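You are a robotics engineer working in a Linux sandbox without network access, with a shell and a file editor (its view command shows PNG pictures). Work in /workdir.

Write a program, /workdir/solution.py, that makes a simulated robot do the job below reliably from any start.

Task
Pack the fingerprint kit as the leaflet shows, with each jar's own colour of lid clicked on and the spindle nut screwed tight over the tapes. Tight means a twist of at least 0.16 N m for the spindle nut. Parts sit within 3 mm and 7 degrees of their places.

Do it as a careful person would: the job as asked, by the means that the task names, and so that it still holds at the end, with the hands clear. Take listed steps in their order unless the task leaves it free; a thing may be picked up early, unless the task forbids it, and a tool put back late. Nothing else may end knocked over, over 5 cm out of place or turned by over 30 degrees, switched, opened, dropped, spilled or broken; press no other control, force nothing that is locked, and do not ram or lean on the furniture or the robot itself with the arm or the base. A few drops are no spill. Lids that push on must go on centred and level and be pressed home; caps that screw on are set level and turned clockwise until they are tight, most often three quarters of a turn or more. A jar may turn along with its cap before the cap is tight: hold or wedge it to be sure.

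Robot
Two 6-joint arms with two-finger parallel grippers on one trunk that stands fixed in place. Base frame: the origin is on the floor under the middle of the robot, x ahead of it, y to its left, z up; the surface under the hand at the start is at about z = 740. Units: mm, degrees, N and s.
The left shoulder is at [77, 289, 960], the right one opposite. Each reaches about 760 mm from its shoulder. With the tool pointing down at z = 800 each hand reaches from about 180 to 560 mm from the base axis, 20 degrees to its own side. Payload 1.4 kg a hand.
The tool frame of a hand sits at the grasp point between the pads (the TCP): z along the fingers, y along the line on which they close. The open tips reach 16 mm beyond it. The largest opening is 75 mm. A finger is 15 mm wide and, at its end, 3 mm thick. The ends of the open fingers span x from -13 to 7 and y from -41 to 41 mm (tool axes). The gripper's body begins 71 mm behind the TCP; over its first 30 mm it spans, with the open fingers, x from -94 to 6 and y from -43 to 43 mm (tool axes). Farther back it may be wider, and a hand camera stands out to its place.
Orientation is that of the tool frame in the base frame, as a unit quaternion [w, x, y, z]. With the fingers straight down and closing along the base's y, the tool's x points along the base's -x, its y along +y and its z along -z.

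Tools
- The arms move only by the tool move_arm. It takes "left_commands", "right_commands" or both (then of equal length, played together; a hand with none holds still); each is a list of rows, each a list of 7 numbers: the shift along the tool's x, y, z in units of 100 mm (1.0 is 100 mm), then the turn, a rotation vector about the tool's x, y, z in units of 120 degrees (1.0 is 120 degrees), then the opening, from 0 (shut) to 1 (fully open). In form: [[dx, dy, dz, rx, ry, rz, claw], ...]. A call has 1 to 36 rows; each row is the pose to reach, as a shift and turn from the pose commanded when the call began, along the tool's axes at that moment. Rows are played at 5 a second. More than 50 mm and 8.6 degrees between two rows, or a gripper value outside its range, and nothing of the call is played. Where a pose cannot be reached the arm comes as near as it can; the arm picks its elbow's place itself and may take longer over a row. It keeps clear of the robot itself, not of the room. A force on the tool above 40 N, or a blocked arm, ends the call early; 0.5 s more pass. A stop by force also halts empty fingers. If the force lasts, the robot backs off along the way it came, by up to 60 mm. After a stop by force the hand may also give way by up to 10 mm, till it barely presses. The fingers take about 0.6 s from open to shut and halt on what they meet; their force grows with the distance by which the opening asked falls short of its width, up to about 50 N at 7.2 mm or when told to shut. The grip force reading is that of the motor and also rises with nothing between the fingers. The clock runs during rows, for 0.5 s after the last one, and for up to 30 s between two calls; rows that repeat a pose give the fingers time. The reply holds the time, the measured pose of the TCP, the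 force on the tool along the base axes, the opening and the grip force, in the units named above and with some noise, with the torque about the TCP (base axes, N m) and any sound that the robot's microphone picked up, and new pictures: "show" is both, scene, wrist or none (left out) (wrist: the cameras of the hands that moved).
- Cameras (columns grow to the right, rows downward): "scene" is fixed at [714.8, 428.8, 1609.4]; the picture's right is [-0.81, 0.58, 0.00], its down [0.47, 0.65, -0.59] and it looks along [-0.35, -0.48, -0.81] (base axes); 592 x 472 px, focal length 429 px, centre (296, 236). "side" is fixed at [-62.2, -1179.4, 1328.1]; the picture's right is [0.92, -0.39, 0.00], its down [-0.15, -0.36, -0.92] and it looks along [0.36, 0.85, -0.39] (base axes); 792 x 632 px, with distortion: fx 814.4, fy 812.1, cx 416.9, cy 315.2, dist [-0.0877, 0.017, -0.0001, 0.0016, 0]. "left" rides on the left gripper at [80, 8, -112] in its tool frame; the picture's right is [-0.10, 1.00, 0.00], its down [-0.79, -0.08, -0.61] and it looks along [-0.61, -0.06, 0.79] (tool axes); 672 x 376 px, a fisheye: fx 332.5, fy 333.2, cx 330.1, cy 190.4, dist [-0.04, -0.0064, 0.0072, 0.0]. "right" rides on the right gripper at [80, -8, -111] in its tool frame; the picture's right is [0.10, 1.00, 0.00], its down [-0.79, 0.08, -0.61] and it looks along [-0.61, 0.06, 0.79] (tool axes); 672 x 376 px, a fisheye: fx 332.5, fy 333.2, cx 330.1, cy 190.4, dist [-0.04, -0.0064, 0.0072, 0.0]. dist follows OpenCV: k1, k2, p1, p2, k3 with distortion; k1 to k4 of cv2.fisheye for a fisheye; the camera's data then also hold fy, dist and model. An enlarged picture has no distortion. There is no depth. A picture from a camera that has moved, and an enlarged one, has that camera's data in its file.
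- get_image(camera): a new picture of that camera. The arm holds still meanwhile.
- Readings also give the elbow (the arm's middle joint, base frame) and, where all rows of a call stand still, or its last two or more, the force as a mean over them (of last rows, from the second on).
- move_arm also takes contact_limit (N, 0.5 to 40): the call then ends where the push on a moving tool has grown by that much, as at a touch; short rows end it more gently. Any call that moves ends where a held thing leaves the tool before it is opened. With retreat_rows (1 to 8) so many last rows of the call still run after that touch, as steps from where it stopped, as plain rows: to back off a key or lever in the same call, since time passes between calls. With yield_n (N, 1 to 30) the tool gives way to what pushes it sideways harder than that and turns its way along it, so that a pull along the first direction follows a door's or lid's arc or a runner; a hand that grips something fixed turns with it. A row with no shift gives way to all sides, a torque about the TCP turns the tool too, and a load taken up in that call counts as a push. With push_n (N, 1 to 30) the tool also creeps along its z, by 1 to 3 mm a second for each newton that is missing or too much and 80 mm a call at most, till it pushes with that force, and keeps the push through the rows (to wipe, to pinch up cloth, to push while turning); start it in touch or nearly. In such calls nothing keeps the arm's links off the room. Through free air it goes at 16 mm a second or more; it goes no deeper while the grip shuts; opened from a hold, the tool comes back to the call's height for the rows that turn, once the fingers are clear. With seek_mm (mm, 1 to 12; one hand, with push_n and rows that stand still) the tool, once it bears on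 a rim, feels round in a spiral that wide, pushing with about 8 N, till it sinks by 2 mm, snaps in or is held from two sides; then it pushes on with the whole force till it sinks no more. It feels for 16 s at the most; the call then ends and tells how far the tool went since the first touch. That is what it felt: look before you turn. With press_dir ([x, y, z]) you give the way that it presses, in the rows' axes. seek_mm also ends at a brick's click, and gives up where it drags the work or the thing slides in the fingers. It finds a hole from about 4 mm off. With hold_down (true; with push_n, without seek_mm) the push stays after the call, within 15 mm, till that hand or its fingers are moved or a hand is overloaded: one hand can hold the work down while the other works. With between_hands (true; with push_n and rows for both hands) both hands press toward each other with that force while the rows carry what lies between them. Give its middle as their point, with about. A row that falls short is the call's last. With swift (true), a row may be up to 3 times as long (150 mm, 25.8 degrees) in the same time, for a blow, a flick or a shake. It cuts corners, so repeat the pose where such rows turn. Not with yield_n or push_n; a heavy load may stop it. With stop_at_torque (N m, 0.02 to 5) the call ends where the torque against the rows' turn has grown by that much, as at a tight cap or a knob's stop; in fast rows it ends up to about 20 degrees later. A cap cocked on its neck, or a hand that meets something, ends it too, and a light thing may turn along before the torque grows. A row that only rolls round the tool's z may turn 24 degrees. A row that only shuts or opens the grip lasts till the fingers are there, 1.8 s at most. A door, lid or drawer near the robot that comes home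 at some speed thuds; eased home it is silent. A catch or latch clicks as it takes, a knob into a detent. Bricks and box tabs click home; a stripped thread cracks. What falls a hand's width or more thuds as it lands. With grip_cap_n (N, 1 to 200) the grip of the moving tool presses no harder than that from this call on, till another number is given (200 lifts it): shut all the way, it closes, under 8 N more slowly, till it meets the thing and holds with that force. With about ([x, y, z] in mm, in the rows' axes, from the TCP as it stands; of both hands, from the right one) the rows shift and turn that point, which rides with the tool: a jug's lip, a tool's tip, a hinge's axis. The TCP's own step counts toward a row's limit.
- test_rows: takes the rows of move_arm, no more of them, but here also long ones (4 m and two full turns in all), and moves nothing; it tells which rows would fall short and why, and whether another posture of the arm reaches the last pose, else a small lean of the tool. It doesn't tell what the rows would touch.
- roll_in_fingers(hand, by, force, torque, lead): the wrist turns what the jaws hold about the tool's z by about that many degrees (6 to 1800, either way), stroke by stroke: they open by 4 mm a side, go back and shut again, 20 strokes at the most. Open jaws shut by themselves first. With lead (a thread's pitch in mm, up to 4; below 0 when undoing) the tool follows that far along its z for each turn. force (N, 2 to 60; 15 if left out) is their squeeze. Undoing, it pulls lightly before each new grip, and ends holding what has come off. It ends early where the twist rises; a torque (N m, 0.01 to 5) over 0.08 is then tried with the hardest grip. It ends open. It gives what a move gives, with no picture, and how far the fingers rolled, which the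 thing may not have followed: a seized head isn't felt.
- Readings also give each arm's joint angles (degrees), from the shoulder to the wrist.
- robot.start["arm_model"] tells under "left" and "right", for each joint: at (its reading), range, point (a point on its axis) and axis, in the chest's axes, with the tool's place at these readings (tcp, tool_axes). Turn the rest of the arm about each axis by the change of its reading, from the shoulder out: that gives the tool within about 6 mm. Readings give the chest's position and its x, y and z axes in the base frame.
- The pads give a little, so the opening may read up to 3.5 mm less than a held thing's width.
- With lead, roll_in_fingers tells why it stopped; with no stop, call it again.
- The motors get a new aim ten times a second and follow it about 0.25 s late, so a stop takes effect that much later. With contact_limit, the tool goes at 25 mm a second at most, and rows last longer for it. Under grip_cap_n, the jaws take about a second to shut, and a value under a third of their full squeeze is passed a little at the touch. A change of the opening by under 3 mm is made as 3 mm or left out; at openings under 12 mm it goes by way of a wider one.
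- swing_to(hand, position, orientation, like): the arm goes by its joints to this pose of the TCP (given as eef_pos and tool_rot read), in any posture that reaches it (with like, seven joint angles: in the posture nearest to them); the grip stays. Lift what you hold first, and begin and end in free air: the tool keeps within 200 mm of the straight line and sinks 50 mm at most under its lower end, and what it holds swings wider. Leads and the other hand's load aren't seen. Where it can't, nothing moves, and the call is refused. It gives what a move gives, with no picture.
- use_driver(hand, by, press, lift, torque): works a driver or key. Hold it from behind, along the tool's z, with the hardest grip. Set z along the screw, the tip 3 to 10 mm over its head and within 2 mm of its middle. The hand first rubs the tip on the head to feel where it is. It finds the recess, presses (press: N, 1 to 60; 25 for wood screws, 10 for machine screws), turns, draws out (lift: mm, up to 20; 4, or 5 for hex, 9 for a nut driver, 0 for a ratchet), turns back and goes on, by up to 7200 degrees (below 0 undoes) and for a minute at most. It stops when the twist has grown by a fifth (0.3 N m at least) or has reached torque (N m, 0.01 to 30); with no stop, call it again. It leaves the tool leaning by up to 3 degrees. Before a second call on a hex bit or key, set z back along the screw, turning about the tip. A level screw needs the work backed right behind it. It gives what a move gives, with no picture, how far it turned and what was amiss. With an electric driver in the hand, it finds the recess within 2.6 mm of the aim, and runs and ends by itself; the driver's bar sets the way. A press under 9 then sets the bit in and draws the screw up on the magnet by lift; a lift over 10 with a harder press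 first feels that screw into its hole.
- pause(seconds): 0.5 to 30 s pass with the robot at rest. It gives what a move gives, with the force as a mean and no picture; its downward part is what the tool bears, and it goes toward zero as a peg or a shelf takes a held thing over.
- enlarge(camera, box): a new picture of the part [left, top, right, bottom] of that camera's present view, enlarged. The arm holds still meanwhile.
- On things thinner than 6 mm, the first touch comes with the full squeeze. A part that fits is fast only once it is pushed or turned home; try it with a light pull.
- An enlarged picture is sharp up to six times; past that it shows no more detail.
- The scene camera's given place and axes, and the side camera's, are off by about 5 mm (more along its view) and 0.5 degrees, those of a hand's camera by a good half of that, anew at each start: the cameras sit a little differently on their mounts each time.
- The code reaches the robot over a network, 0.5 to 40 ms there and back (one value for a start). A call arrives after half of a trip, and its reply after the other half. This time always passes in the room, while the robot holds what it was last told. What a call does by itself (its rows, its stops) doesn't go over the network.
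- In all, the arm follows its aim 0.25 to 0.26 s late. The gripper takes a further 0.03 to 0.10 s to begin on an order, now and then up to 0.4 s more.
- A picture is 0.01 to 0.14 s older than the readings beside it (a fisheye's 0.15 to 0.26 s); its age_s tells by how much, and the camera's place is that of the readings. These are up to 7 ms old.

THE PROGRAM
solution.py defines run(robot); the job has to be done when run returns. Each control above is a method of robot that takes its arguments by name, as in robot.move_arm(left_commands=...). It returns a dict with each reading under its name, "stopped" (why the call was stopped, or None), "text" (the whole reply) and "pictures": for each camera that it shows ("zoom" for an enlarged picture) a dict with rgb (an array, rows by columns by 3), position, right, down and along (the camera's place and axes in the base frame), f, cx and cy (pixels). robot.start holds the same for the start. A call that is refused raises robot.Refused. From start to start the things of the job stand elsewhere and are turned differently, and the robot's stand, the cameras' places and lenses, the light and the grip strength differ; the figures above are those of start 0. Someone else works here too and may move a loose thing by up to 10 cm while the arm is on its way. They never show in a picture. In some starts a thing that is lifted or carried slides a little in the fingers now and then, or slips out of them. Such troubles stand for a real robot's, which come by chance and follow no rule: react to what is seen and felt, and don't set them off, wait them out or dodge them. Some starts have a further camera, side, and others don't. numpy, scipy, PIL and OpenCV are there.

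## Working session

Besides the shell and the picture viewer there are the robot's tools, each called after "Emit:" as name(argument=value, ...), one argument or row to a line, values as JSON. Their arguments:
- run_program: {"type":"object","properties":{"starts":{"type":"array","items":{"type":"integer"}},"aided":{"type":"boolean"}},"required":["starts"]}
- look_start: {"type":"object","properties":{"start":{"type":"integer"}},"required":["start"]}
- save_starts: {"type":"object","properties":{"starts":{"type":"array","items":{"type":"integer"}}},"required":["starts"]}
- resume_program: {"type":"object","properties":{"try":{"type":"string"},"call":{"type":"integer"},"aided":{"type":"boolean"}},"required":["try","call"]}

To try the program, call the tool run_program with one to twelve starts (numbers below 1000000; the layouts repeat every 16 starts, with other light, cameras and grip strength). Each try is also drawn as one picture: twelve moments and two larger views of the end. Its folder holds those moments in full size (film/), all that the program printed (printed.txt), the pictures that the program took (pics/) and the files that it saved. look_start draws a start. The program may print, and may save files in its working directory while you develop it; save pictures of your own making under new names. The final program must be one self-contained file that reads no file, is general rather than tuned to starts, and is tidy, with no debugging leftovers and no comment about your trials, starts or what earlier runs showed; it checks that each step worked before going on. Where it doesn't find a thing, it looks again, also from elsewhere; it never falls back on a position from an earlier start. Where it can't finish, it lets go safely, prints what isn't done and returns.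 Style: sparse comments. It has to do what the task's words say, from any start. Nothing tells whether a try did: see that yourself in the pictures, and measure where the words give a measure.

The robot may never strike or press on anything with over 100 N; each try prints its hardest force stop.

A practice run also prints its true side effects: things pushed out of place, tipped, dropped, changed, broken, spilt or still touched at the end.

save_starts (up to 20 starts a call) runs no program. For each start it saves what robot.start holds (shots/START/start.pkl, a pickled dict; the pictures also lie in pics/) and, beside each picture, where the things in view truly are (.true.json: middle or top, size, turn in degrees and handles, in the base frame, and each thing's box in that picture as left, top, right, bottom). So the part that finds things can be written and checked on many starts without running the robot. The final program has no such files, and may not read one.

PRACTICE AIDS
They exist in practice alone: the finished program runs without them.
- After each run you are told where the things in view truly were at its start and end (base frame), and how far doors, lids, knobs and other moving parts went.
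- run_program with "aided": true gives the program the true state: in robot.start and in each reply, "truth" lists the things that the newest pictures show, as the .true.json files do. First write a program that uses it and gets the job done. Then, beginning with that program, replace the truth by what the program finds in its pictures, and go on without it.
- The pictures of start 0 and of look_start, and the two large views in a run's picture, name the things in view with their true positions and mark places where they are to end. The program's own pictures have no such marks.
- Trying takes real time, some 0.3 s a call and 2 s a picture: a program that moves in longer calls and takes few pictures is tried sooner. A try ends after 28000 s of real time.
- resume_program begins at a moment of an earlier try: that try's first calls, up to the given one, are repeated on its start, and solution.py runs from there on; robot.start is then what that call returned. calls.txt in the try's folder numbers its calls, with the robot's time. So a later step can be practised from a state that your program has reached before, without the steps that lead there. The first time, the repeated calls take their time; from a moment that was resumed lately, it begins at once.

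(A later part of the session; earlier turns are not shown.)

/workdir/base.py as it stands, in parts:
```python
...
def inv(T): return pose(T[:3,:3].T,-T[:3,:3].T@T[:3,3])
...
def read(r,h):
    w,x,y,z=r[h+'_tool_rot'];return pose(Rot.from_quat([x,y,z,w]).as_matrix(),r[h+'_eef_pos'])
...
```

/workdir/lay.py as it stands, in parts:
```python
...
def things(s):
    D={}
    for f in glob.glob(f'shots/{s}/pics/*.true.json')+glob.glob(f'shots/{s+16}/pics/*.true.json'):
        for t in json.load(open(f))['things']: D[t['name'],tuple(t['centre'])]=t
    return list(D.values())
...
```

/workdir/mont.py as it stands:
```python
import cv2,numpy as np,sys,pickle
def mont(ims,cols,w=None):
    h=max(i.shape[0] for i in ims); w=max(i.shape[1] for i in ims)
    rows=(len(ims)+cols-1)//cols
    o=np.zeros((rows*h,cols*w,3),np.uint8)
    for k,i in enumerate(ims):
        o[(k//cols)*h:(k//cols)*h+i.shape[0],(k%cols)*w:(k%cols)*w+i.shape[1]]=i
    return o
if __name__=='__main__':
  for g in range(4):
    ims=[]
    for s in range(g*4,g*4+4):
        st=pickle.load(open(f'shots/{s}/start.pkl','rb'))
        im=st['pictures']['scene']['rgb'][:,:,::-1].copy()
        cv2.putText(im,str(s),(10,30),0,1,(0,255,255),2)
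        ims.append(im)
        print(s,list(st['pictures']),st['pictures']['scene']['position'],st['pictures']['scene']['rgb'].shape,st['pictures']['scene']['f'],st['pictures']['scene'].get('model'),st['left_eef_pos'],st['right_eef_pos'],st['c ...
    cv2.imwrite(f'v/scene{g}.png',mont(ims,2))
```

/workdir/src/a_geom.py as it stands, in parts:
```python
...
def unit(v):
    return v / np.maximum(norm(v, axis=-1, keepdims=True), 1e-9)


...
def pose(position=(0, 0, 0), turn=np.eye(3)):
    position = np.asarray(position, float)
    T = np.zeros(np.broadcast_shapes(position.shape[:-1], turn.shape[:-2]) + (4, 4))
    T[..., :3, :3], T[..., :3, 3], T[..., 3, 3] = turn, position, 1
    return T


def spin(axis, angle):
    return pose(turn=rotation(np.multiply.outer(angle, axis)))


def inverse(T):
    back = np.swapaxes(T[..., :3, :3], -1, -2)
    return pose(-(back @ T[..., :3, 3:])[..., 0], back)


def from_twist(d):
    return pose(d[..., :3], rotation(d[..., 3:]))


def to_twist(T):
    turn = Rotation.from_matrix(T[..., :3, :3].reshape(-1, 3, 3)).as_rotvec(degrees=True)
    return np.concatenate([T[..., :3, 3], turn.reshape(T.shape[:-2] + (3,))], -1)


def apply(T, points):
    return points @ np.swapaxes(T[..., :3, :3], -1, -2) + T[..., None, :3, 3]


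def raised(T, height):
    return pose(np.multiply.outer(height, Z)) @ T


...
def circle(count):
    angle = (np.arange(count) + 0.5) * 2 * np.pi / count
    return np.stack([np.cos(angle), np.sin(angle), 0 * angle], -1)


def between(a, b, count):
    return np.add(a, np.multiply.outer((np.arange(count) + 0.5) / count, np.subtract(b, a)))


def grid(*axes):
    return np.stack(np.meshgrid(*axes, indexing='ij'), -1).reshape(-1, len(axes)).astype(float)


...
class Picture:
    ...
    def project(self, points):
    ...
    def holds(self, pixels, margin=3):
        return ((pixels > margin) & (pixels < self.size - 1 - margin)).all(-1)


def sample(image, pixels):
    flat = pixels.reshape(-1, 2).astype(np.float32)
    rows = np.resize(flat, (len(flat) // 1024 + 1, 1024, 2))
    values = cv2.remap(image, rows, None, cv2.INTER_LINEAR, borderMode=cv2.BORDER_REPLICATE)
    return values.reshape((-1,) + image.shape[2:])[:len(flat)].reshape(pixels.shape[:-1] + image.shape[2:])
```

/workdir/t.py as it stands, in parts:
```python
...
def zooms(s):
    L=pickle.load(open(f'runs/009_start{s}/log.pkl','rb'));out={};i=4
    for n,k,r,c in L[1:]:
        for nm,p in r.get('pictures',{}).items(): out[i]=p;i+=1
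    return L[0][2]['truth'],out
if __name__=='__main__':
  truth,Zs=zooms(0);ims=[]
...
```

View /workdir/v/a.png

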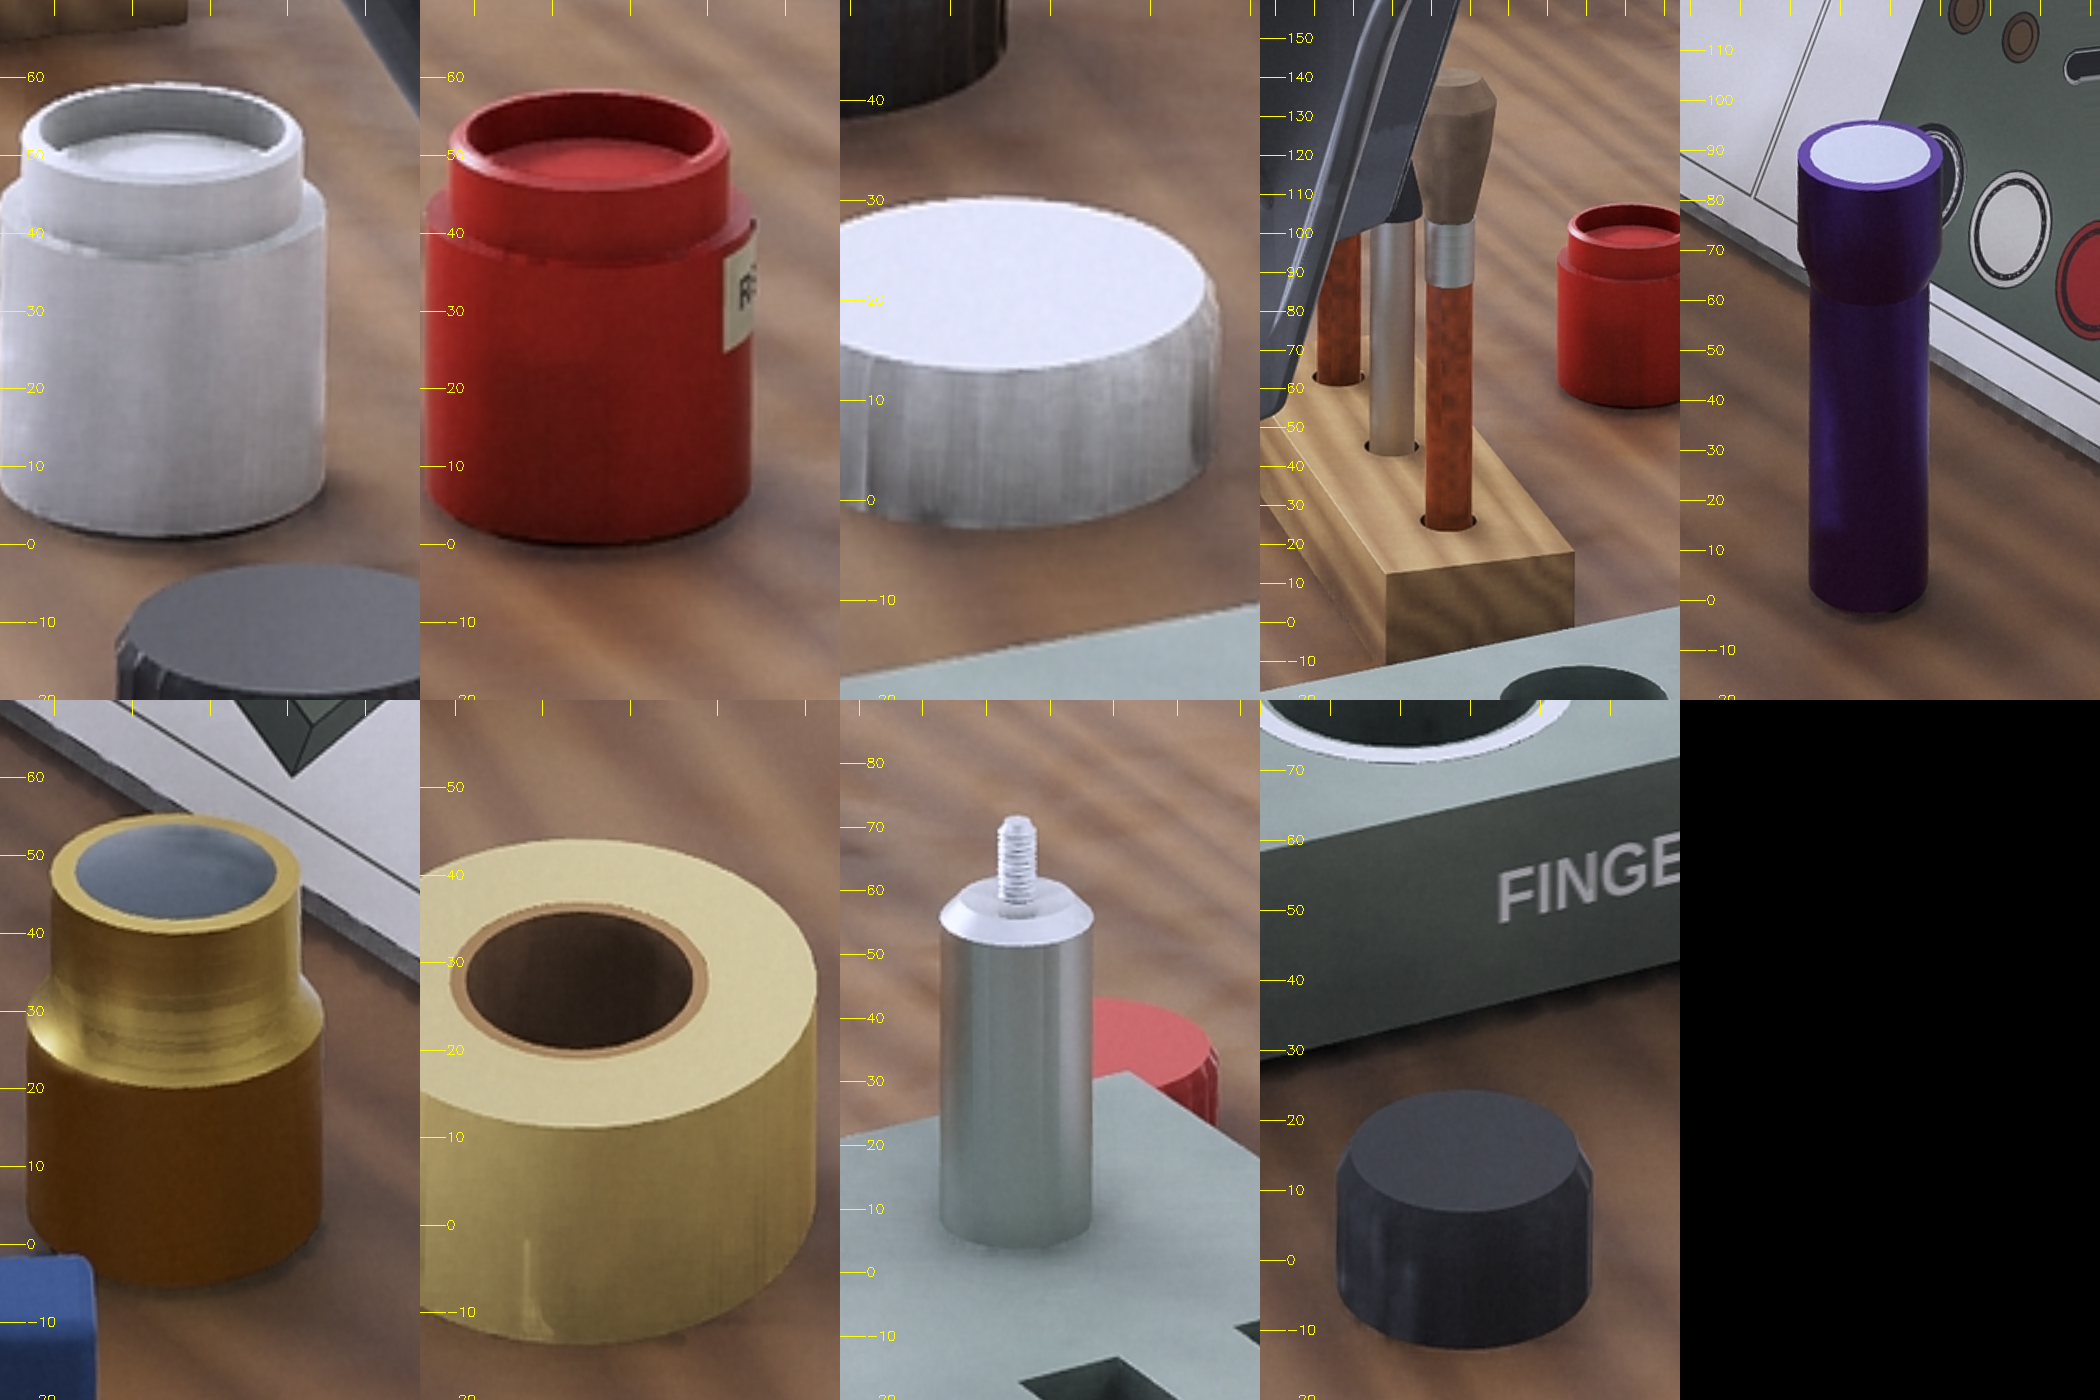

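```bash
cd /workdir && cat > src/b_shapes.py <<'E'
from a_geom import *
#MAIN


# ---------------------------------------------------------------- shapes

class Shape:
    """Edges for fitting to pictures, and upright boxes and cylinders for occlusion and collision."""

    def __init__(self):
        self.edges = np.zeros((0, 3, 3))  # point, tangent, direction towards the darker side (or zero)
        self.rods = np.zeros((0, 8))      # point on the axis, axis, radius, taper
        self.solids = np.zeros((0, 7))    # centre, half sizes, round or not
        self.cores = np.zeros((0, 7))

    def line(self, a, b, spacing=4, dark=(0, 0, 0)):
        points = between(a, b, int(norm(np.subtract(b, a)) / spacing) + 1)
        rows = np.stack(np.broadcast_arrays(points, unit(np.subtract(b, a, dtype=float)), dark), 1)
        self.edges = np.vstack([self.edges, rows])
        return self

    def ring(self, radius, z, at=(0, 0), dark=False):
        out = circle(int(12 + 1.4 * radius))
        rows = np.stack([radius * out + [*at, z], np.cross(Z, out), -out * dark], 1)
        self.edges = np.vstack([self.edges, rows])
        return self

    def rod(self, a, b, r0, r1, spacing=4):
        length = norm(np.subtract(b, a))
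        rows = between([*a, r0], [*b, r1], int(length / spacing) + 1)
        axis = np.tile(np.subtract(b, a) / length, (len(rows), 1))
        self.rods = np.vstack([self.rods, np.c_[rows[:, :3], axis, rows[:, 3], np.full(len(rows), (r1 - r0) / length)]])
        return self

    def solid(self, centre, half, is_round=False, core=None):
        self.solids = np.vstack([self.solids, [*centre, *half, is_round]])
        self.cores = np.vstack([self.cores, [*centre, *np.subtract(half if core is None else core, 0.3), is_round]])
        return self

    def lathe(self, profile, rings, at=(0, 0)):
        for (r0, z0), (r1, z1) in zip(profile, profile[1:]):
            if z1 - z0 > 3:
                self.rod((*at, z0), (*at, z1), r0, r1)
            if z1 > z0:
                wide, slim, half = max(r0, r1), min(r0, r1), (z1 - z0) / 2
                self.solid((*at, z0 + half), (wide, wide, half), True, (slim, slim, half + 0.25))
        for radius, z in rings:
            self.ring(radius, z, at)
        return self

    def box(self, low, high, bevel=0.0, spacing=4):
        low, high = np.add(low, bevel), np.subtract(high, bevel)
        corners = grid(*zip(low, high))
        for i, j in grid(range(8), range(8)).astype(int):
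            if i < j and (corners[i] != corners[j]).sum() == 1:
                step = 2 * unit(corners[j] - corners[i])
                if bevel:
                    self.rod(corners[i] + step, corners[j] - step, bevel, bevel, spacing)
                else:
                    self.line(corners[i] + step, corners[j] - step, spacing)
        half = (high - low) / 2
        return self.solid(low + half, half + bevel, core=half + 0.7 * bevel)

    def outline(self, eye):
        centre, axis, radius, taper = self.rods[:, :3], self.rods[:, 3:6], self.rods[:, 6:7], self.rods[:, 7:]
        along = ((eye - centre) * axis).sum(1, keepdims=True)
        across = eye - centre - along * axis
        cosine = (radius + taper * along) / np.maximum(norm(across, axis=1, keepdims=True), 1e-6)
        rows = [self.edges]
        for sign in (1, -1):
            out = cosine * unit(across) + sign * np.sqrt(np.maximum(1 - cosine ** 2, 0)) * np.cross(axis, unit(across))
            rows.append(np.stack([centre + radius * out, axis + taper * out, 0 * out], 1)[abs(cosine[:, 0]) < 1])
        rows = np.vstack(rows)
        return rows[~Solids([(pose(), self.cores)]).hide(eye, rows[:, 0])]


class Solids:
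    def __init__(self, groups):
        groups = [(T, rows) for T, rows in groups if len(rows)]
        self.frames = np.vstack([np.zeros((0, 4, 4))] + [T @ pose(rows[:, :3]) for T, rows in groups])
        rows = np.vstack([np.zeros((0, 7))] + [rows for _, rows in groups])
        self.half, self.is_round = rows[:, 3:6], rows[:, 6] > 0

    def hide(self, eye, points, margin=0.0):
        """Which points lie behind or inside a solid."""
        frames = inverse(self.frames)
        start = apply(frames, eye[None])
        way = apply(frames, points) - start + 1e-9
        half = (self.half + [margin, margin, 0])[:, None]
        t0, t1 = (-half - start) / way, (half - start) / way
        near, far = np.minimum(t0, t1).max(-1), np.maximum(t0, t1).min(-1)
        a, b = (way[..., :2] ** 2).sum(-1), (way * start)[..., :2].sum(-1)
        root = np.sqrt(np.maximum(b * b - a * ((start[..., :2] ** 2).sum(-1) - half[..., 0] ** 2), 0))
        near = np.where(self.is_round[:, None], np.maximum(near, (-b - root) / a), near)
        far = np.where(self.is_round[:, None], np.minimum(far, (-b + root) / a), far)
        return ((near < far) & (near < 1) & (far > 0)).any(0)

    def distance(self, points, limit=60.0):
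        flat = points.reshape(-1, 3)
        best = np.full(len(flat), limit)
        for T, half, is_round in zip(self.frames, self.half, self.is_round):
            near = np.flatnonzero((abs(flat - T[:3, 3]) < abs(T[:3, :3]) @ half + limit).all(1))
            local = abs((flat[near] - T[:3, 3]) @ T[:3, :3])
            if is_round:
                local[:, 0], local[:, 1] = np.hypot(local[:, 0], local[:, 1]), -1e3
            gap = local - half
            best[near] = np.minimum(best[near], norm(np.maximum(gap, 0), axis=1) + np.minimum(gap.max(1), 0))
        return best.reshape(points.shape[:-1])
E
cat > src/c_track.py <<'E'
from b_shapes import *
#MAIN


# ---------------------------------------------------------------- fitting shapes to pictures

STEP = 1e-3
NUDGES = from_twist(np.vstack([np.zeros(6), STEP * np.eye(6)]))


def image_edges(picture, T, rows):
    """Pixels of the edge points and their normals, which point to the darker side where that is known."""
    points = rows[:, 0]
    pixels, ahead, aside = picture.project(apply(T, np.stack([points, points + 0.1 * rows[:, 1], points + 0.1 * rows[:, 2]])))
    normals = unit(ahead - pixels)[:, ::-1] * [-1, 1]
    return pixels, np.where(((aside - pixels) * normals).sum(1, keepdims=True) < 0, -normals, normals)


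def pixel_rates(picture, T, points):
    pixels = picture.project(apply(T @ NUDGES, points))
    return np.moveaxis(pixels[1:] - pixels[0], 0, -1) / STEP


def contrast(before, after, darkens):
    step = before - after
    size = np.where(darkens, np.maximum(step.mean(-1), 0), norm(step, axis=-1) / 1.7)
    return size, ((before + after).mean(-1) / 2 + 0.03) ** -0.6


def find_edges(picture, pixels, normals, darkens, reach):
    """Offsets along the normals to the likeliest edges, and how strong those are."""
    offsets = np.arange(-np.ceil(reach) - 1.5, np.ceil(reach) + 1.6, 0.5)
    line = pixels[:, None] + normals[:, None] * offsets[:, None]
    aside = 1.5 * (normals[:, None, ::-1] * [-1, 1])
    values = sample(picture.linear, np.stack([line - aside, line, line + aside])).mean(0)
    size, gain = contrast(values[:, :-4], values[:, 4:], darkens[:, None])
    offsets = offsets[3:-3]
    peak = (size[:, 1:-1] >= size[:, 2:]) & (size[:, 1:-1] > size[:, :-2])
    strength = np.where(peak, (size * gain)[:, 1:-1], 0)
    j = (np.sqrt(strength) * np.exp(-(offsets / reach) ** 2)).argmax(1)
    i = np.arange(len(j))
    a, b, c = size[i, j], size[i, j + 1], size[i, j + 2]
    return offsets[j] + np.clip(0.25 * (a - c) / np.minimum(a - 2 * b + c, -1e-9), -0.5, 0.5), strength[i, j]


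def best_shift(picture, pixels, normals, darkens, spread):
    """The shift in the picture, within the given covariance, that lays most edge points on edges."""
    reach = np.minimum(3.5 * np.sqrt(np.diag(spread)), 200) + 1
    step = max(1.0, np.sqrt(reach.prod()) / 14)
    shift, score = np.zeros(2), 0
    image = picture.linear if step < 2.5 else cv2.GaussianBlur(picture.linear, (0, 0), step / 2.5)
    for step, reach, image in ((step, reach, image), (max(1.0, step / 3), np.full(2, step), picture.linear)):
        shifts = shift + grid(*[step * np.arange(-n, n + 1) for n in (reach / step).astype(int)])
        spots = pixels + shifts[:, None]
        size, gain = contrast(*sample(image, np.stack([spots - step * normals, spots + step * normals])), darkens)
        scores = (np.minimum(size * gain, 0.35) / 0.35 * picture.holds(spots)).mean(1)
        scores -= 0.006 * (shifts @ np.linalg.inv(spread + np.eye(2)) * shifts).sum(1)
        shift, score = shifts[scores.argmax()], scores.max()
    return shift, score


class Fit:
    """The pose of a shape in a picture, starting from a guess with a known covariance in the shape's frame."""

    FAINT = 0.05

    def __init__(self, picture, shape, guess, spread, others):
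        self.picture, self.shape, self.guess, self.others = picture, shape, guess, others
        self.spread = spread + 1e-8 * np.eye(6)
        self.pose, self.count, self.share, self.surprise = guess, 0, 0.0, 0.0
        rows = self.visible(guess)
        self.shown = len(rows) / max(1, len(shape.outline(inverse(guess)[:3, 3])))
        if len(rows) >= 12:
            self.refine(self.search(rows[::len(rows) // 120 + 1]))

    def visible(self, T):
        rows = self.shape.outline(inverse(T)[:3, 3])
        points = apply(T, rows[:, 0])
        keep = self.picture.holds(self.picture.project(points)) & (points[:, 2] > 20)
        return rows[keep][~self.others.hide(np.zeros(3), points[keep], 1.5)]

    def search(self, rows):
        rates = pixel_rates(self.picture, self.guess, rows[:, 0])
        mean_rate = rates.mean(0)
        shift_spread = mean_rate @ self.spread @ mean_rate.T
        gain = self.spread @ mean_rate.T @ np.linalg.inv(shift_spread + 0.01 * np.eye(2))
        rest = self.spread - gain @ mean_rate @ self.spread
        warp = np.sqrt(np.einsum('nai,ij,naj', rates, rest, rates) / len(rows))
        draws = np.random.default_rng(0).multivariate_normal(np.zeros(6), rest, int(min(40, warp ** 2 / 2)) + 1, check_valid='ignore')
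        draws[0] = 0
        found = []
        for draw in draws:
            edges = image_edges(self.picture, self.guess @ from_twist(draw), rows)
            shift, score = best_shift(self.picture, *edges, rows[:, 2].any(1), shift_spread)
            found.append((score, draw, edges[0] + shift))
        _, state, target = max(found, key=lambda item: item[0])
        for _ in range(2):
            state = state + gain @ (target - image_edges(self.picture, self.guess @ from_twist(state), rows)[0]).mean(0)
        self.reach = np.clip(2 + 1.5 * warp, 3, 12)
        return state

    def refine(self, state):
        prior = np.linalg.inv(self.spread)
        for reach in np.geomspace(self.reach, 2, 3 + int(self.reach / 3)):
            T = self.guess @ from_twist(state)
            rows = self.visible(T)
            if len(rows) < 12:
                return
            pixels, normals = image_edges(self.picture, T, rows)
            offsets, strength = find_edges(self.picture, pixels, normals, rows[:, 2].any(1), reach)
            rates = np.einsum('na,nai->ni', normals, pixel_rates(self.picture, T, rows[:, 0]))
            noise = np.hypot(0.25, 0.1 * norm(rates[:, :3], axis=1))
            trust = np.clip(strength / self.FAINT - 0.7, 0, 1) * min(1, 40 / len(rows)) / noise ** 2
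            step = np.zeros(6)
            for scale in (reach / 2, reach / 3, reach / 4, reach / 4):
                weights = trust / (1 + ((offsets - rates @ step) / np.maximum(scale, 1.3 * noise)) ** 2) ** 1.5
                self.information = rates.T @ (weights[:, None] * rates)
                step = np.linalg.solve(self.information + prior, rates.T @ (weights * offsets) - prior @ state)
            state = to_twist(from_twist(state) @ from_twist(step))
        misses = offsets - rates @ step
        self.pose, self.pull = self.guess @ from_twist(state), rates.T @ (weights * misses)
        self.rows, self.hits = rows, (abs(misses) < 2.5 * noise) & (strength > self.FAINT)
        self.count, self.share = self.hits.sum(), self.hits.mean()
        self.surprise = np.sqrt(state @ prior @ state)
        self.target, self.normals, self.strength = pixels + normals * offsets[:, None], normals, strength


class Belief:
    """One Gaussian over the errors of the arms and cameras and the poses of all things."""

    def __init__(self):
        self.mean, self.cov = np.zeros(0), np.zeros((0, 0))

    def add(self, sigma):
        block = slice(len(self.mean), len(self.mean) + len(sigma))
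        self.mean, self.cov = np.pad(self.mean, (0, len(sigma))), np.pad(self.cov, (0, len(sigma)))
        self.fade(block, 0, sigma)
        return block

    def fade(self, block, keep, sigma):
        keep = np.broadcast_to(keep, len(sigma))
        self.mean[block] *= keep
        self.cov[block] *= keep[:, None]
        self.cov[:, block] *= keep
        self.cov[block, block] += np.diag((1 - keep ** 2) * np.square(sigma))

    def loosen(self, block, sigma):
        self.cov[block, block] += np.diag(np.square(sigma))

    def linearise(self, function, origin=None):
        poses = function(self.mean + np.vstack([0 * self.mean, STEP * np.eye(len(self.mean))]))
        twists = to_twist(inverse(poses[0] if origin is None else origin) @ poses)
        return poses[0], twists[0], (twists[1:] - twists[0]).T / STEP

    def predict(self, function):
        T, _, rates = self.linearise(function)
        return T, rates @ self.cov @ rates.T

    def update(self, function, seen, information, pull=np.zeros(6)):
        start = self.mean
        for _ in range(5):
            _, miss, rates = self.linearise(function, seen)
            gain = self.cov @ rates.T @ np.linalg.inv(np.eye(6) + information @ rates @ self.cov @ rates.T)
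            before, self.mean = self.mean, start + gain @ (pull - information @ (miss + rates @ (start - self.mean)))
            if abs(rates @ (self.mean - before)).max() < 0.5:
                break
        self.cov = self.cov - gain @ information @ rates @ self.cov
        self.cov = (self.cov + self.cov.T) / 2
E
cat > fitprof.py <<'E'
import sys;sys.path.insert(0,'src')
from c_track import *
from t import zooms
from mont import mont
from scipy.optimize import least_squares
np.set_printoptions(suppress=True,precision=2,linewidth=200)
def caddy():
    s=Shape().box((-170,-80,-30),(170,80,0),spacing=8)
    for x,r in ((-140,6.75),(-98,6.75),(-56,6.75),(-5,12.75),(53,19.75)): s.ring(r,0,(x,42),True)
    s.ring(27,0,(-125,-40),True).ring(27,0,(-60,-40)).ring(22.8,0,(-60,-40),True).ring(27,0,(5,-40))
    for x in (66,104,142):
        for k in (1,-1):
            s.line((x+k*8.75,-67,0),(x+k*8.75,-13,0),dark=(-k,0,0)).line((x-7,-40+k*28.75,0),(x+7,-40+k*28.75,0),dark=(0,-k,0))
    return s
M={
'powder jar':(dict(r=21,zb=1,zs=36,rn=18,zc=45,ri=16),lambda r,zb,zs,rn,zc,ri:Shape().lathe([(r,zb),(r,zs),(rn,zs),(rn,zc),(ri+1,46)],[(r,zb),(r,zs),(rn,zc),(ri,46)])),
'jar lid':(dict(r=21.8,zs=13,rt=20.5,h=15),lambda r,zs,rt,h:Shape().lathe([(r,0),(r,zs),(rt,h)],[(r,0),(rt,h)])),
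'powder brush':(dict(r=6,z1=80,rf=6.4,z2=97,r2=7,rh=12,zh=127,rt=7),lambda r,z1,rf,z2,r2,rh,zh,rt:Shape().lathe([(r,0),(r,z1),(rf,z1),(rf,z2),(r2,z2),(rh,zh),(rh,zh+.1),(rt,134)],[(rf,z1),(r2,z2),(rh,zh),(rt,134)])),
'magnetic wand':(dict(r=6,z1=80,rc=8,z2=101,rt=7),lambda r,z1,rc,z2,rt:Shape().lathe([(r,0),(r,z1),(rc,z1),(rc,z2),(rt,102)],[(rc,z1),(rt,102)])),
'ultraviolet torch':(dict(r=12,zb=0,z1=60,rh=14.5,z2=66,rl=12),lambda r,zb,z1,rh,z2,rl:Shape().lathe([(r,zb),(r,z1),(rh,z2),(rh,86)],[(r,zb),(rh,86),(rl,86)])),
'brass loupe':(dict(r=19,zb=0,z1=24,ru=16,z2=29,rl=13),lambda r,zb,z1,ru,z2,rl:Shape().lathe([(r,zb),(r,z1),(ru,z2),(ru,44)],[(r,zb),(r,z1),(ru,44),(rl,44)])),
'lifting tape roll':(dict(r=27,zb=0,rc=14.7,rb=13),lambda r,zb,rc,rb:Shape().lathe([(r,zb),(r,24)],[(r,zb),(r,24),(rc,24),(rb,24)])),
'nut':(dict(r=18,zs=17,rt=16,h=19.5),lambda r,zs,rt,h:Shape().lathe([(r,0),(r,zs),(rt,h)],[(r,0),(rt,h)])),
'spindle':(dict(r=12,z1=49,r2=9,z2=52,rs=2.8),lambda r,z1,r2,z2,rs:Shape().lathe([(r,0),(r,z1),(r2,z2),(rs,z2),(rs,65),(2,66)],[(r,z1),(r2,z2),(2,66)])),
'card':(dict(a=8,b=28,h=66,bv=1.5),lambda a,b,h,bv:Shape().box((-a,-b,0),(a,b,h),bv)),
'brack':(dict(a=75,b=22,h=26),lambda a,b,h:Shape().box((-a,-b,0),(a,b,h))),
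'crack':(dict(a=74,b=40,h=24),lambda a,b,h:Shape().box((-a,-b,0),(a,b,h))),
}
def draw(pic,f,pad=15,size=330):
    px=image_edges(pic,f.pose,f.rows)[0];lo=px.min(0)-pad;hi=px.max(0)+pad;s=size/(hi-lo).max()
    im=cv2.warpAffine(pic.rgb[:,:,::-1],np.array([[s,0,-lo[0]*s],[0,s,-lo[1]*s]]),(size,size),flags=cv2.INTER_CUBIC)
    for p,h in zip((px-lo)*s,f.hits): cv2.circle(im,tuple((p*16).round().astype(int)),16,(0,255,0) if h else (255,0,255),-1,cv2.LINE_AA,4)
    cv2.putText(im,'%.2f'%f.share,(3,15),0,.5,(0,255,255));return im
if __name__=='__main__':
  views={k:[] for k in M}
  for s in (0,6):
    truth,Zs=zooms(s);t=truth[0];W=pose([*t['centre'][:2],770])@spin(Z,t['yaw'])
    T=[('card' if 'card' in t['name'] or 'ink' in t['name'] else t['name'],pose([*t['centre'][:2],t['foot_top_z'][0]])@spin(Z,t['yaw'])) for t in truth[1:]]
    T+=[('spindle',W@pose([125,42,0])),('brack',raised(T[5][1],-6)),('crack',raised(T[6][1],-8)),('nut',pose([299,-172,740] if s==0 else [330,-310,740]))]
    for i0,i1,ic in ((5,25,24),(26,46,45)):
        pic=Picture(Zs[ic]);f=Fit(pic,caddy(),inverse(pic.nominal)@W,np.diag([8,8,8,.6,.6,.6])**2,Solids([]));print('caddy',f.share,f.count)
        if f.share<.5: continue
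        corr=W@inverse(f.pose)@inverse(pic.nominal)
        for j,(n,P) in enumerate(T):
            cand=[]
            for i in range(i0,i1):
                p=Picture(Zs[i]);C=inverse(corr@p.nominal);px=p.project(apply(C@P,np.array([[0,0,30.]])))[0]
                if p.holds(px,60): cand.append((-p.focal[0]//300,norm(px-p.centre),i))
            if not cand: continue
            p=Picture(Zs[min(cand)[2]]);C=inverse(corr@p.nominal)
            oth=Solids([(C@Q,M[m][1](**M[m][0]).solids) for k,(m,Q) in enumerate(T) if k!=j and m!='nut']+[(C@W,caddy().solids)])
            sx=15 if n=='nut' else 2
            views[n].append((p,C@P,oth,np.diag([sx,sx,1,.3,.3,1])**2))
  ims=[]
  for n,(g,mk) in M.items():
    g=dict(g);ks=list(g);x0=np.array([g[k] for k in ks],float);x=x0.copy()
    for it in range(3):
        F=[Fit(p,mk(*x),G,S,o) for p,G,o,S in views[n]];F=[f for f in F if f.share>.35]
        if not F: break
        def res(y):
            sh=mk(*y[:len(ks)]);o=[(y[:len(ks)]-x0)/2]
            for i,f in enumerate(F):
                d=y[len(ks)+6*i:][:6];Tn=f.guess@from_twist(d);rows=sh.outline(inverse(Tn)[:3,3]);px,nm=image_edges(f.picture,Tn,rows)
                k=f.strength>.06;j=norm(rows[:,0][None]-f.rows[k,0][:,None],axis=2).argmin(1)
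                o+=[((px[j]-f.target[k])*nm[j]).sum(1),d/np.sqrt(np.diag(f.spread))]
            return np.concatenate(o)
        r=least_squares(res,np.r_[x,np.ravel([to_twist(inverse(f.guess)@f.pose) for f in F])],loss='cauchy',f_scale=[1.5,.7,.4][it],max_nfev=8,diff_step=None);x=r.x[:len(ks)]
    print(n,len(F),dict(zip(ks,x.round(2).tolist())),np.array([f.share for f in F]),r.x[len(ks):].reshape(-1,6)[:,:3].mean(0),flush=True)
    F.sort(key=lambda f:-f.picture.focal[0]/f.pose[2,3]);ims+=[draw(f.picture,f) for f in F[:2]]
  cv2.imwrite('v/a.png',mont(ims,6))
E
time python3 fitprof.py
```

```text
caddy 0.9920634920634921 625
caddy 0.8809523809523809 555
caddy 0.9285714285714286 585
caddy 0.43492063492063493 274
powder jar 9 {'r': 20.88, 'zb': 1.81, 'zs': 36.09, 'rn': 17.89, 'zc': 45.02, 'ri': 15.76} [0.82 0.94 0.81 0.85 0.9  0.87 0.73 0.94 0.93] [-0.33  0.7  -0.74]
jar lid 6 {'r': 22.45, 'zs': 13.0, 'rt': 21.0, 'h': 15.0} [0.96 0.85 0.97 0.99 0.93 0.83] [ 1.1  -0.63 -1.81]
powder brush 5 {'r': 5.91, 'z1': 81.74, 'rf': 6.46, 'z2': 98.75, 'r2': 7.02, 'rh': 11.91, 'zh': 127.62, 'rt': 7.87} [0.78 0.73 0.66 0.7  0.85] [-0.21  2.04 -0.98]
magnetic wand 3 {'r': 5.96, 'z1': 81.95, 'rc': 7.81, 'z2': 101.0, 'rt': 6.9} [0.91 0.57 0.94] [-0.63  2.29 -0.46]
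ultraviolet torch 3 {'r': 11.7, 'zb': 1.32, 'z1': 61.84, 'rh': 14.27, 'z2': 68.0, 'rl': 11.92} [0.96 0.96 0.76] [ 3.39  2.74 -0.12]
brass loupe 3 {'r': 18.83, 'zb': -0.83, 'z1': 25.88, 'ru': 15.88, 'z2': 29.0, 'rl': 12.77} [0.86 0.95 0.82] [ 3.57  0.85 -0.39]
lifting tape roll 6 {'r': 26.86, 'zb': 0.28, 'rc': 14.62, 'rb': 12.84} [0.89 0.87 1.   1.   0.87 0.86] [-0.88  0.28 -0.19]
nut 3 {'r': 17.86, 'zs': 17.0, 'rt': 15.9, 'h': 17.97} [0.9  0.97 0.91] [ -3.95 -11.84  -0.  ]
spindle 3 {'r': 11.97, 'z1': 48.5, 'r2': 8.93, 'z2': 51.64, 'rs': 2.98} [0.86 0.8  0.84] [-0.39 -1.57 -0.53]
card 9 {'a': 7.58, 'b': 27.84, 'h': 62.87, 'bv': 0.89} [0.67 0.66 0.69 0.89 0.91 0.91 0.84 0.81 0.99] [ 2.96 -1.38 -0.03]
brack 3 {'a': 74.82, 'b': 21.72, 'h': 26.34} [0.8  0.51 0.76] [-0.39  3.02 -0.53]
crack 3 {'a': 74.23, 'b': 39.75, 'h': 22.87} [0.64 0.68 0.58] [ 0.33 -1.72 -5.68]
real	0m40.230s
user	0m49.651s
sys	0m0.615s
```

View /workdir/v/a.png

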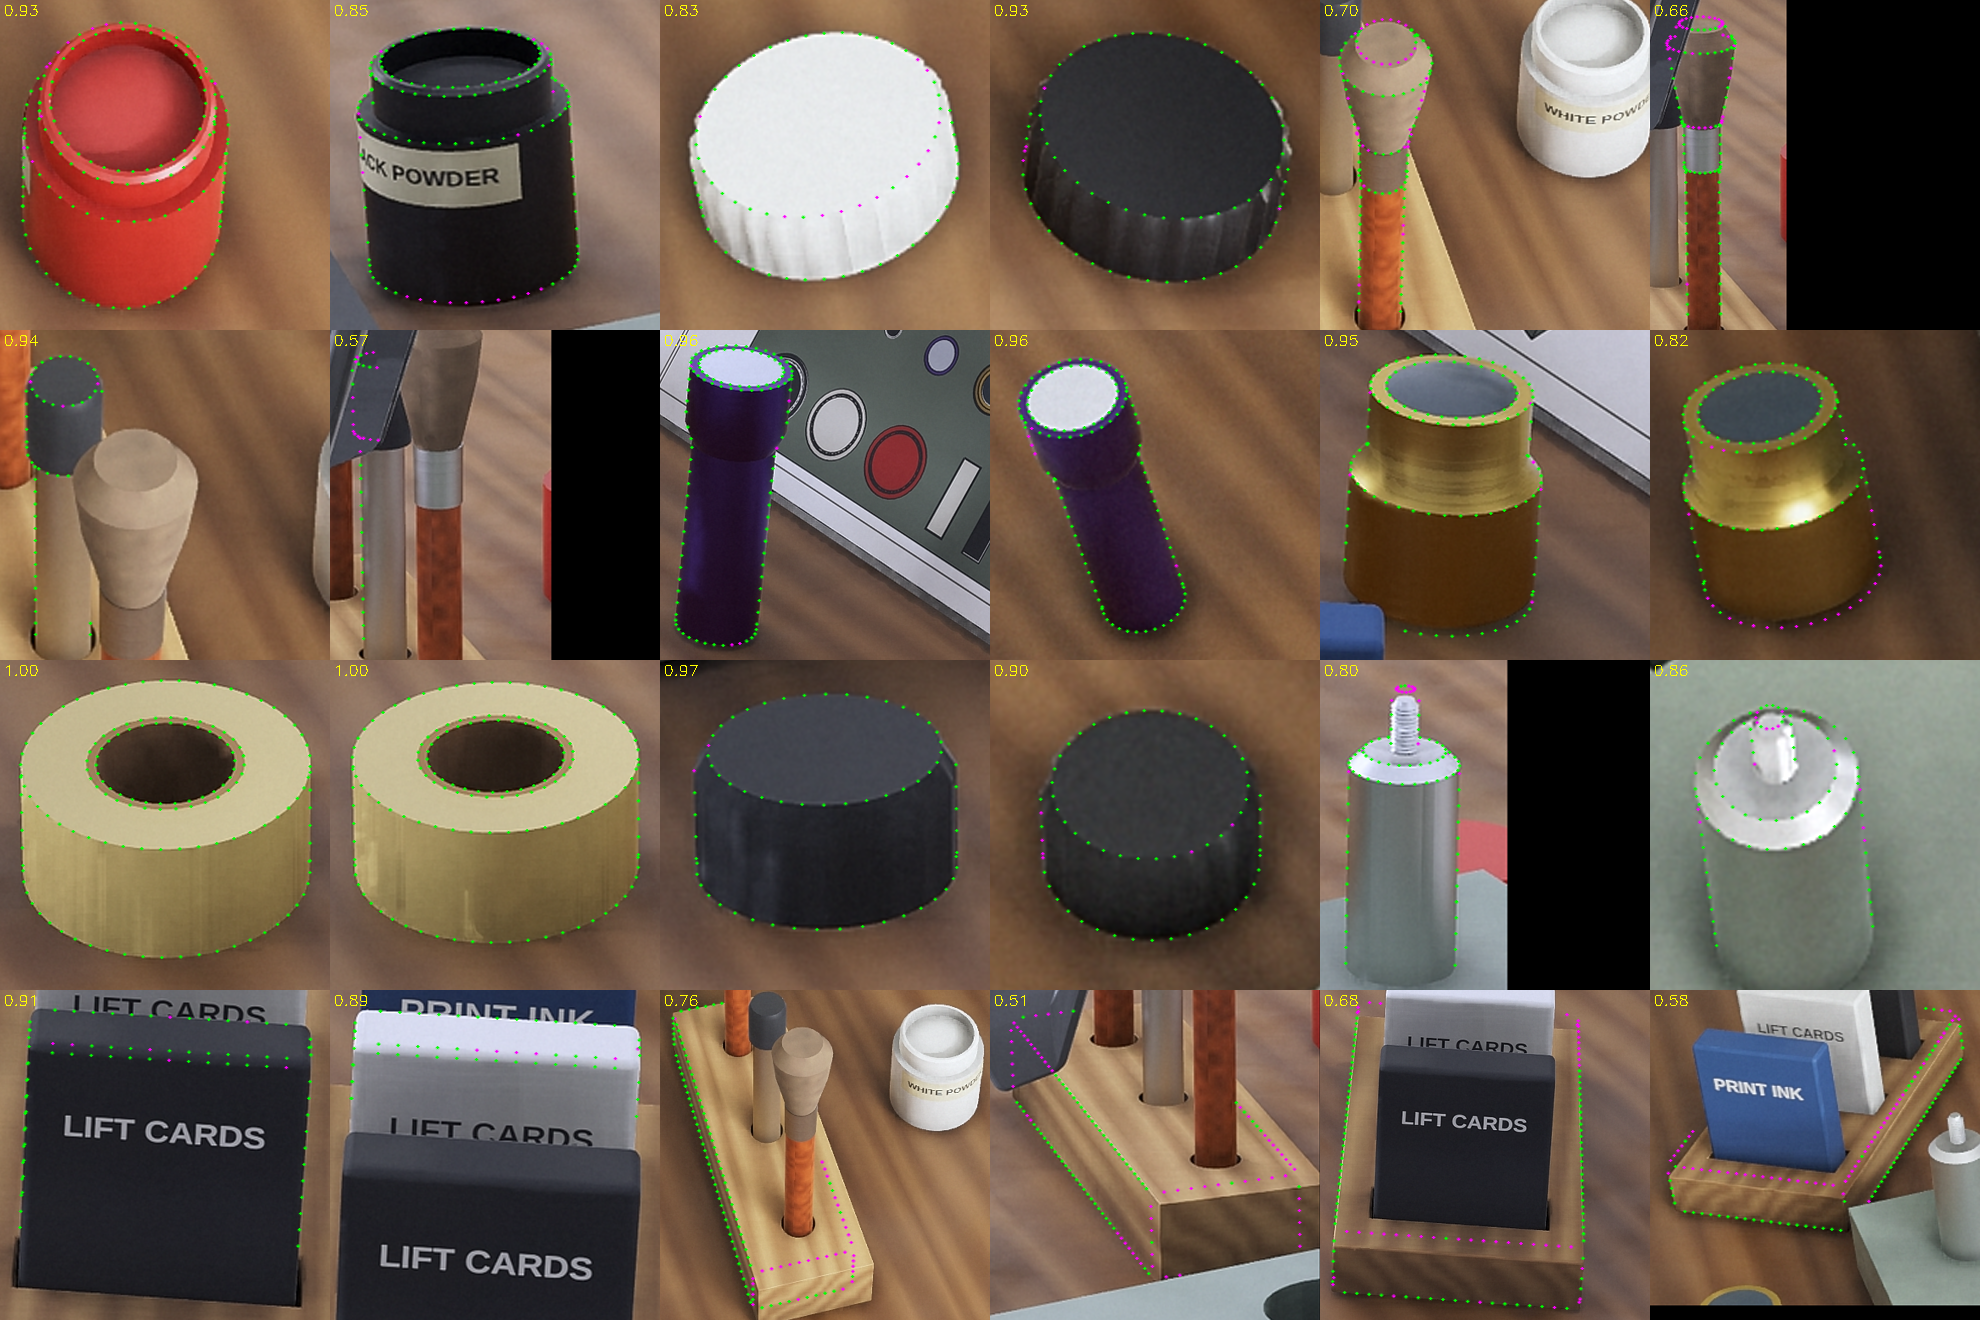

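```bash
cd /workdir && python3 - <<'E'
s=open('src/b_shapes.py').read()
s=s.replace('''    def solid(self, centre, half, is_round=False, core=None):
        self.solids = np.vstack([self.solids, [*centre, *half, is_round]])
        self.cores = np.vstack([self.cores, [*centre, *np.subtract(half if core is None else core, 0.3), is_round]])
''','''    def solid(self, centre, half, is_round=False, cores=()):
        self.solids = np.vstack([self.solids, [*centre, *half, is_round]])
        self.cores = np.vstack([self.cores] + [[*centre, *np.subtract(core, 0.3), is_round] for core in cores])
''').replace("(slim, slim, half + 0.25))","[(slim, slim, half + 0.25)])").replace("core=half + 0.7 * bevel)","cores=half + bevel * np.eye(3)[:3 if bevel else 1])")
open('src/b_shapes.py','w').write(s)
s=open('fitprof.py').read()
s=s.replace("def caddy():\n    s=Shape().box((-170,-80,-30)","def caddy(h=32):\n    s=Shape().box((-170,-80,-h)").replace("[:2],770]","[:2],772]")
s=s.replace("dict(a=75,b=22,h=26)","dict(a=80,b=25,h=28)").replace("dict(a=74,b=40,h=24)","dict(a=76,b=40,h=20)")
s=s.replace("'card':","'caddy':(dict(h=31),caddy),\n'card':").replace("T+=[('spindle'","T+=[('caddy',W),('spindle'").replace("if k!=j and m!='nut']+[(C@W,caddy().solids)])","if k!=j and m!='nut'])")
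s=s.replace("(rs,65),(2,66)],[(r,z1),(r2,z2),(2,66)]","(rs,63),(2,64)],[(r,z1),(r2,z2),(2,64)]").replace("[299,-172,740]","[298,-182,740]").replace("r=21,zb=1,","r=21,zb=1.5,").replace("z1=80,rf=6.4,z2=97","z1=82,rf=6.4,z2=98").replace("rt=7),lambda r,z1,rf","rt=8),lambda r,z1,rf").replace("r=6,z1=80,rc=8","r=6,z1=82,rc=8").replace("r=21.8,zs=13,rt=20.5","r=22.3,zs=13,rt=21")
s=s.replace("if p.holds(px,60): cand","if p.holds(px,60) and (n!='caddy' or i==ic): cand")
s=s.replace("for it in range(3):","for it in range(5):").replace("[1.5,.7,.4][it]","[2,2,1.5,.7,.4][it]").replace("F=[Fit(p,mk(*x),G,S,o)","F=[Fit(p,mk(*x),G,S*(4 if 'rack' in n and it<3 else 1),o)")
open('fitprof.py','w').write(s)
E
time python3 fitprof.py; python3 -c "
import cv2;i=cv2.imread('v/a.png');cv2.imwrite('v/a.png',i[660:])"
```

```text
caddy 0.9873015873015873 622
caddy 0.8793650793650793 554
caddy 0.9523809523809523 600
caddy 0.4142857142857143 261
powder jar 9 {'r': 20.97, 'zb': 1.61, 'zs': 36.04, 'rn': 17.97, 'zc': 45.0, 'ri': 15.82} [0.81 0.94 0.8  0.87 0.9  0.89 0.74 0.94 0.93] [-0.23  0.24 -0.43]
jar lid 6 {'r': 22.54, 'zs': 13.0, 'rt': 21.07, 'h': 15.04} [0.96 0.86 0.96 0.99 0.96 0.83] [ 1.01 -0.31 -1.2 ]
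powder brush 5 {'r': 5.92, 'z1': 82.16, 'rf': 6.47, 'z2': 98.15, 'r2': 7.03, 'rh': 11.98, 'zh': 127.95, 'rt': 7.95} [0.86 0.8  0.74 0.86 0.77] [-0.42  1.66 -0.53]
magnetic wand 3 {'r': 6.01, 'z1': 81.9, 'rc': 7.85, 'z2': 101.0, 'rt': 6.93} [0.91 0.58 0.92] [-0.72  1.82 -0.72]
ultraviolet torch 3 {'r': 11.79, 'zb': 0.9, 'z1': 61.81, 'rh': 14.38, 'z2': 67.89, 'rl': 11.99} [0.94 0.98 0.77] [ 1.34  1.67 -0.46]
brass loupe 3 {'r': 18.97, 'zb': 1.35, 'z1': 25.82, 'ru': 15.96, 'z2': 29.0, 'rl': 12.83} [0.95 0.93 0.93] [ 0.82  0.39 -0.73]
lifting tape roll 6 {'r': 26.96, 'zb': 0.19, 'rc': 14.67, 'rb': 12.91} [0.89 0.85 1.   1.   0.87 0.87] [-0.78  0.03 -0.13]
nut 3 {'r': 17.96, 'zs': 17.0, 'rt': 15.96, 'h': 18.02} [0.89 0.95 0.92] [-3.31 -5.66 -0.04]
spindle 3 {'r': 11.99, 'z1': 48.92, 'r2': 8.93, 'z2': 52.05, 'rs': 2.97} [0.9  0.95 0.91] [-0.21 -0.95 -0.87]
caddy 3 {'h': 30.95} [0.99 0.96 0.98] [-0.22  0.1   0.44]
card 9 {'a': 7.8, 'b': 27.94, 'h': 63.92, 'bv': 1.17} [0.77 0.63 0.81 0.91 0.93 1.   0.73 0.79 0.94] [ 2.07 -0.96 -0.08]
brack 3 {'a': 79.93, 'b': 25.05, 'h': 25.46} [0.98 0.75 0.99] [-0.42  1.83 -0.9 ]
crack 3 {'a': 77.59, 'b': 39.68, 'h': 20.12} [0.68 0.84 0.6 ] [-0.19 -0.91  2.27]
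real	1m20.675s
user	1m38.283s
sys	0m1.518s
```

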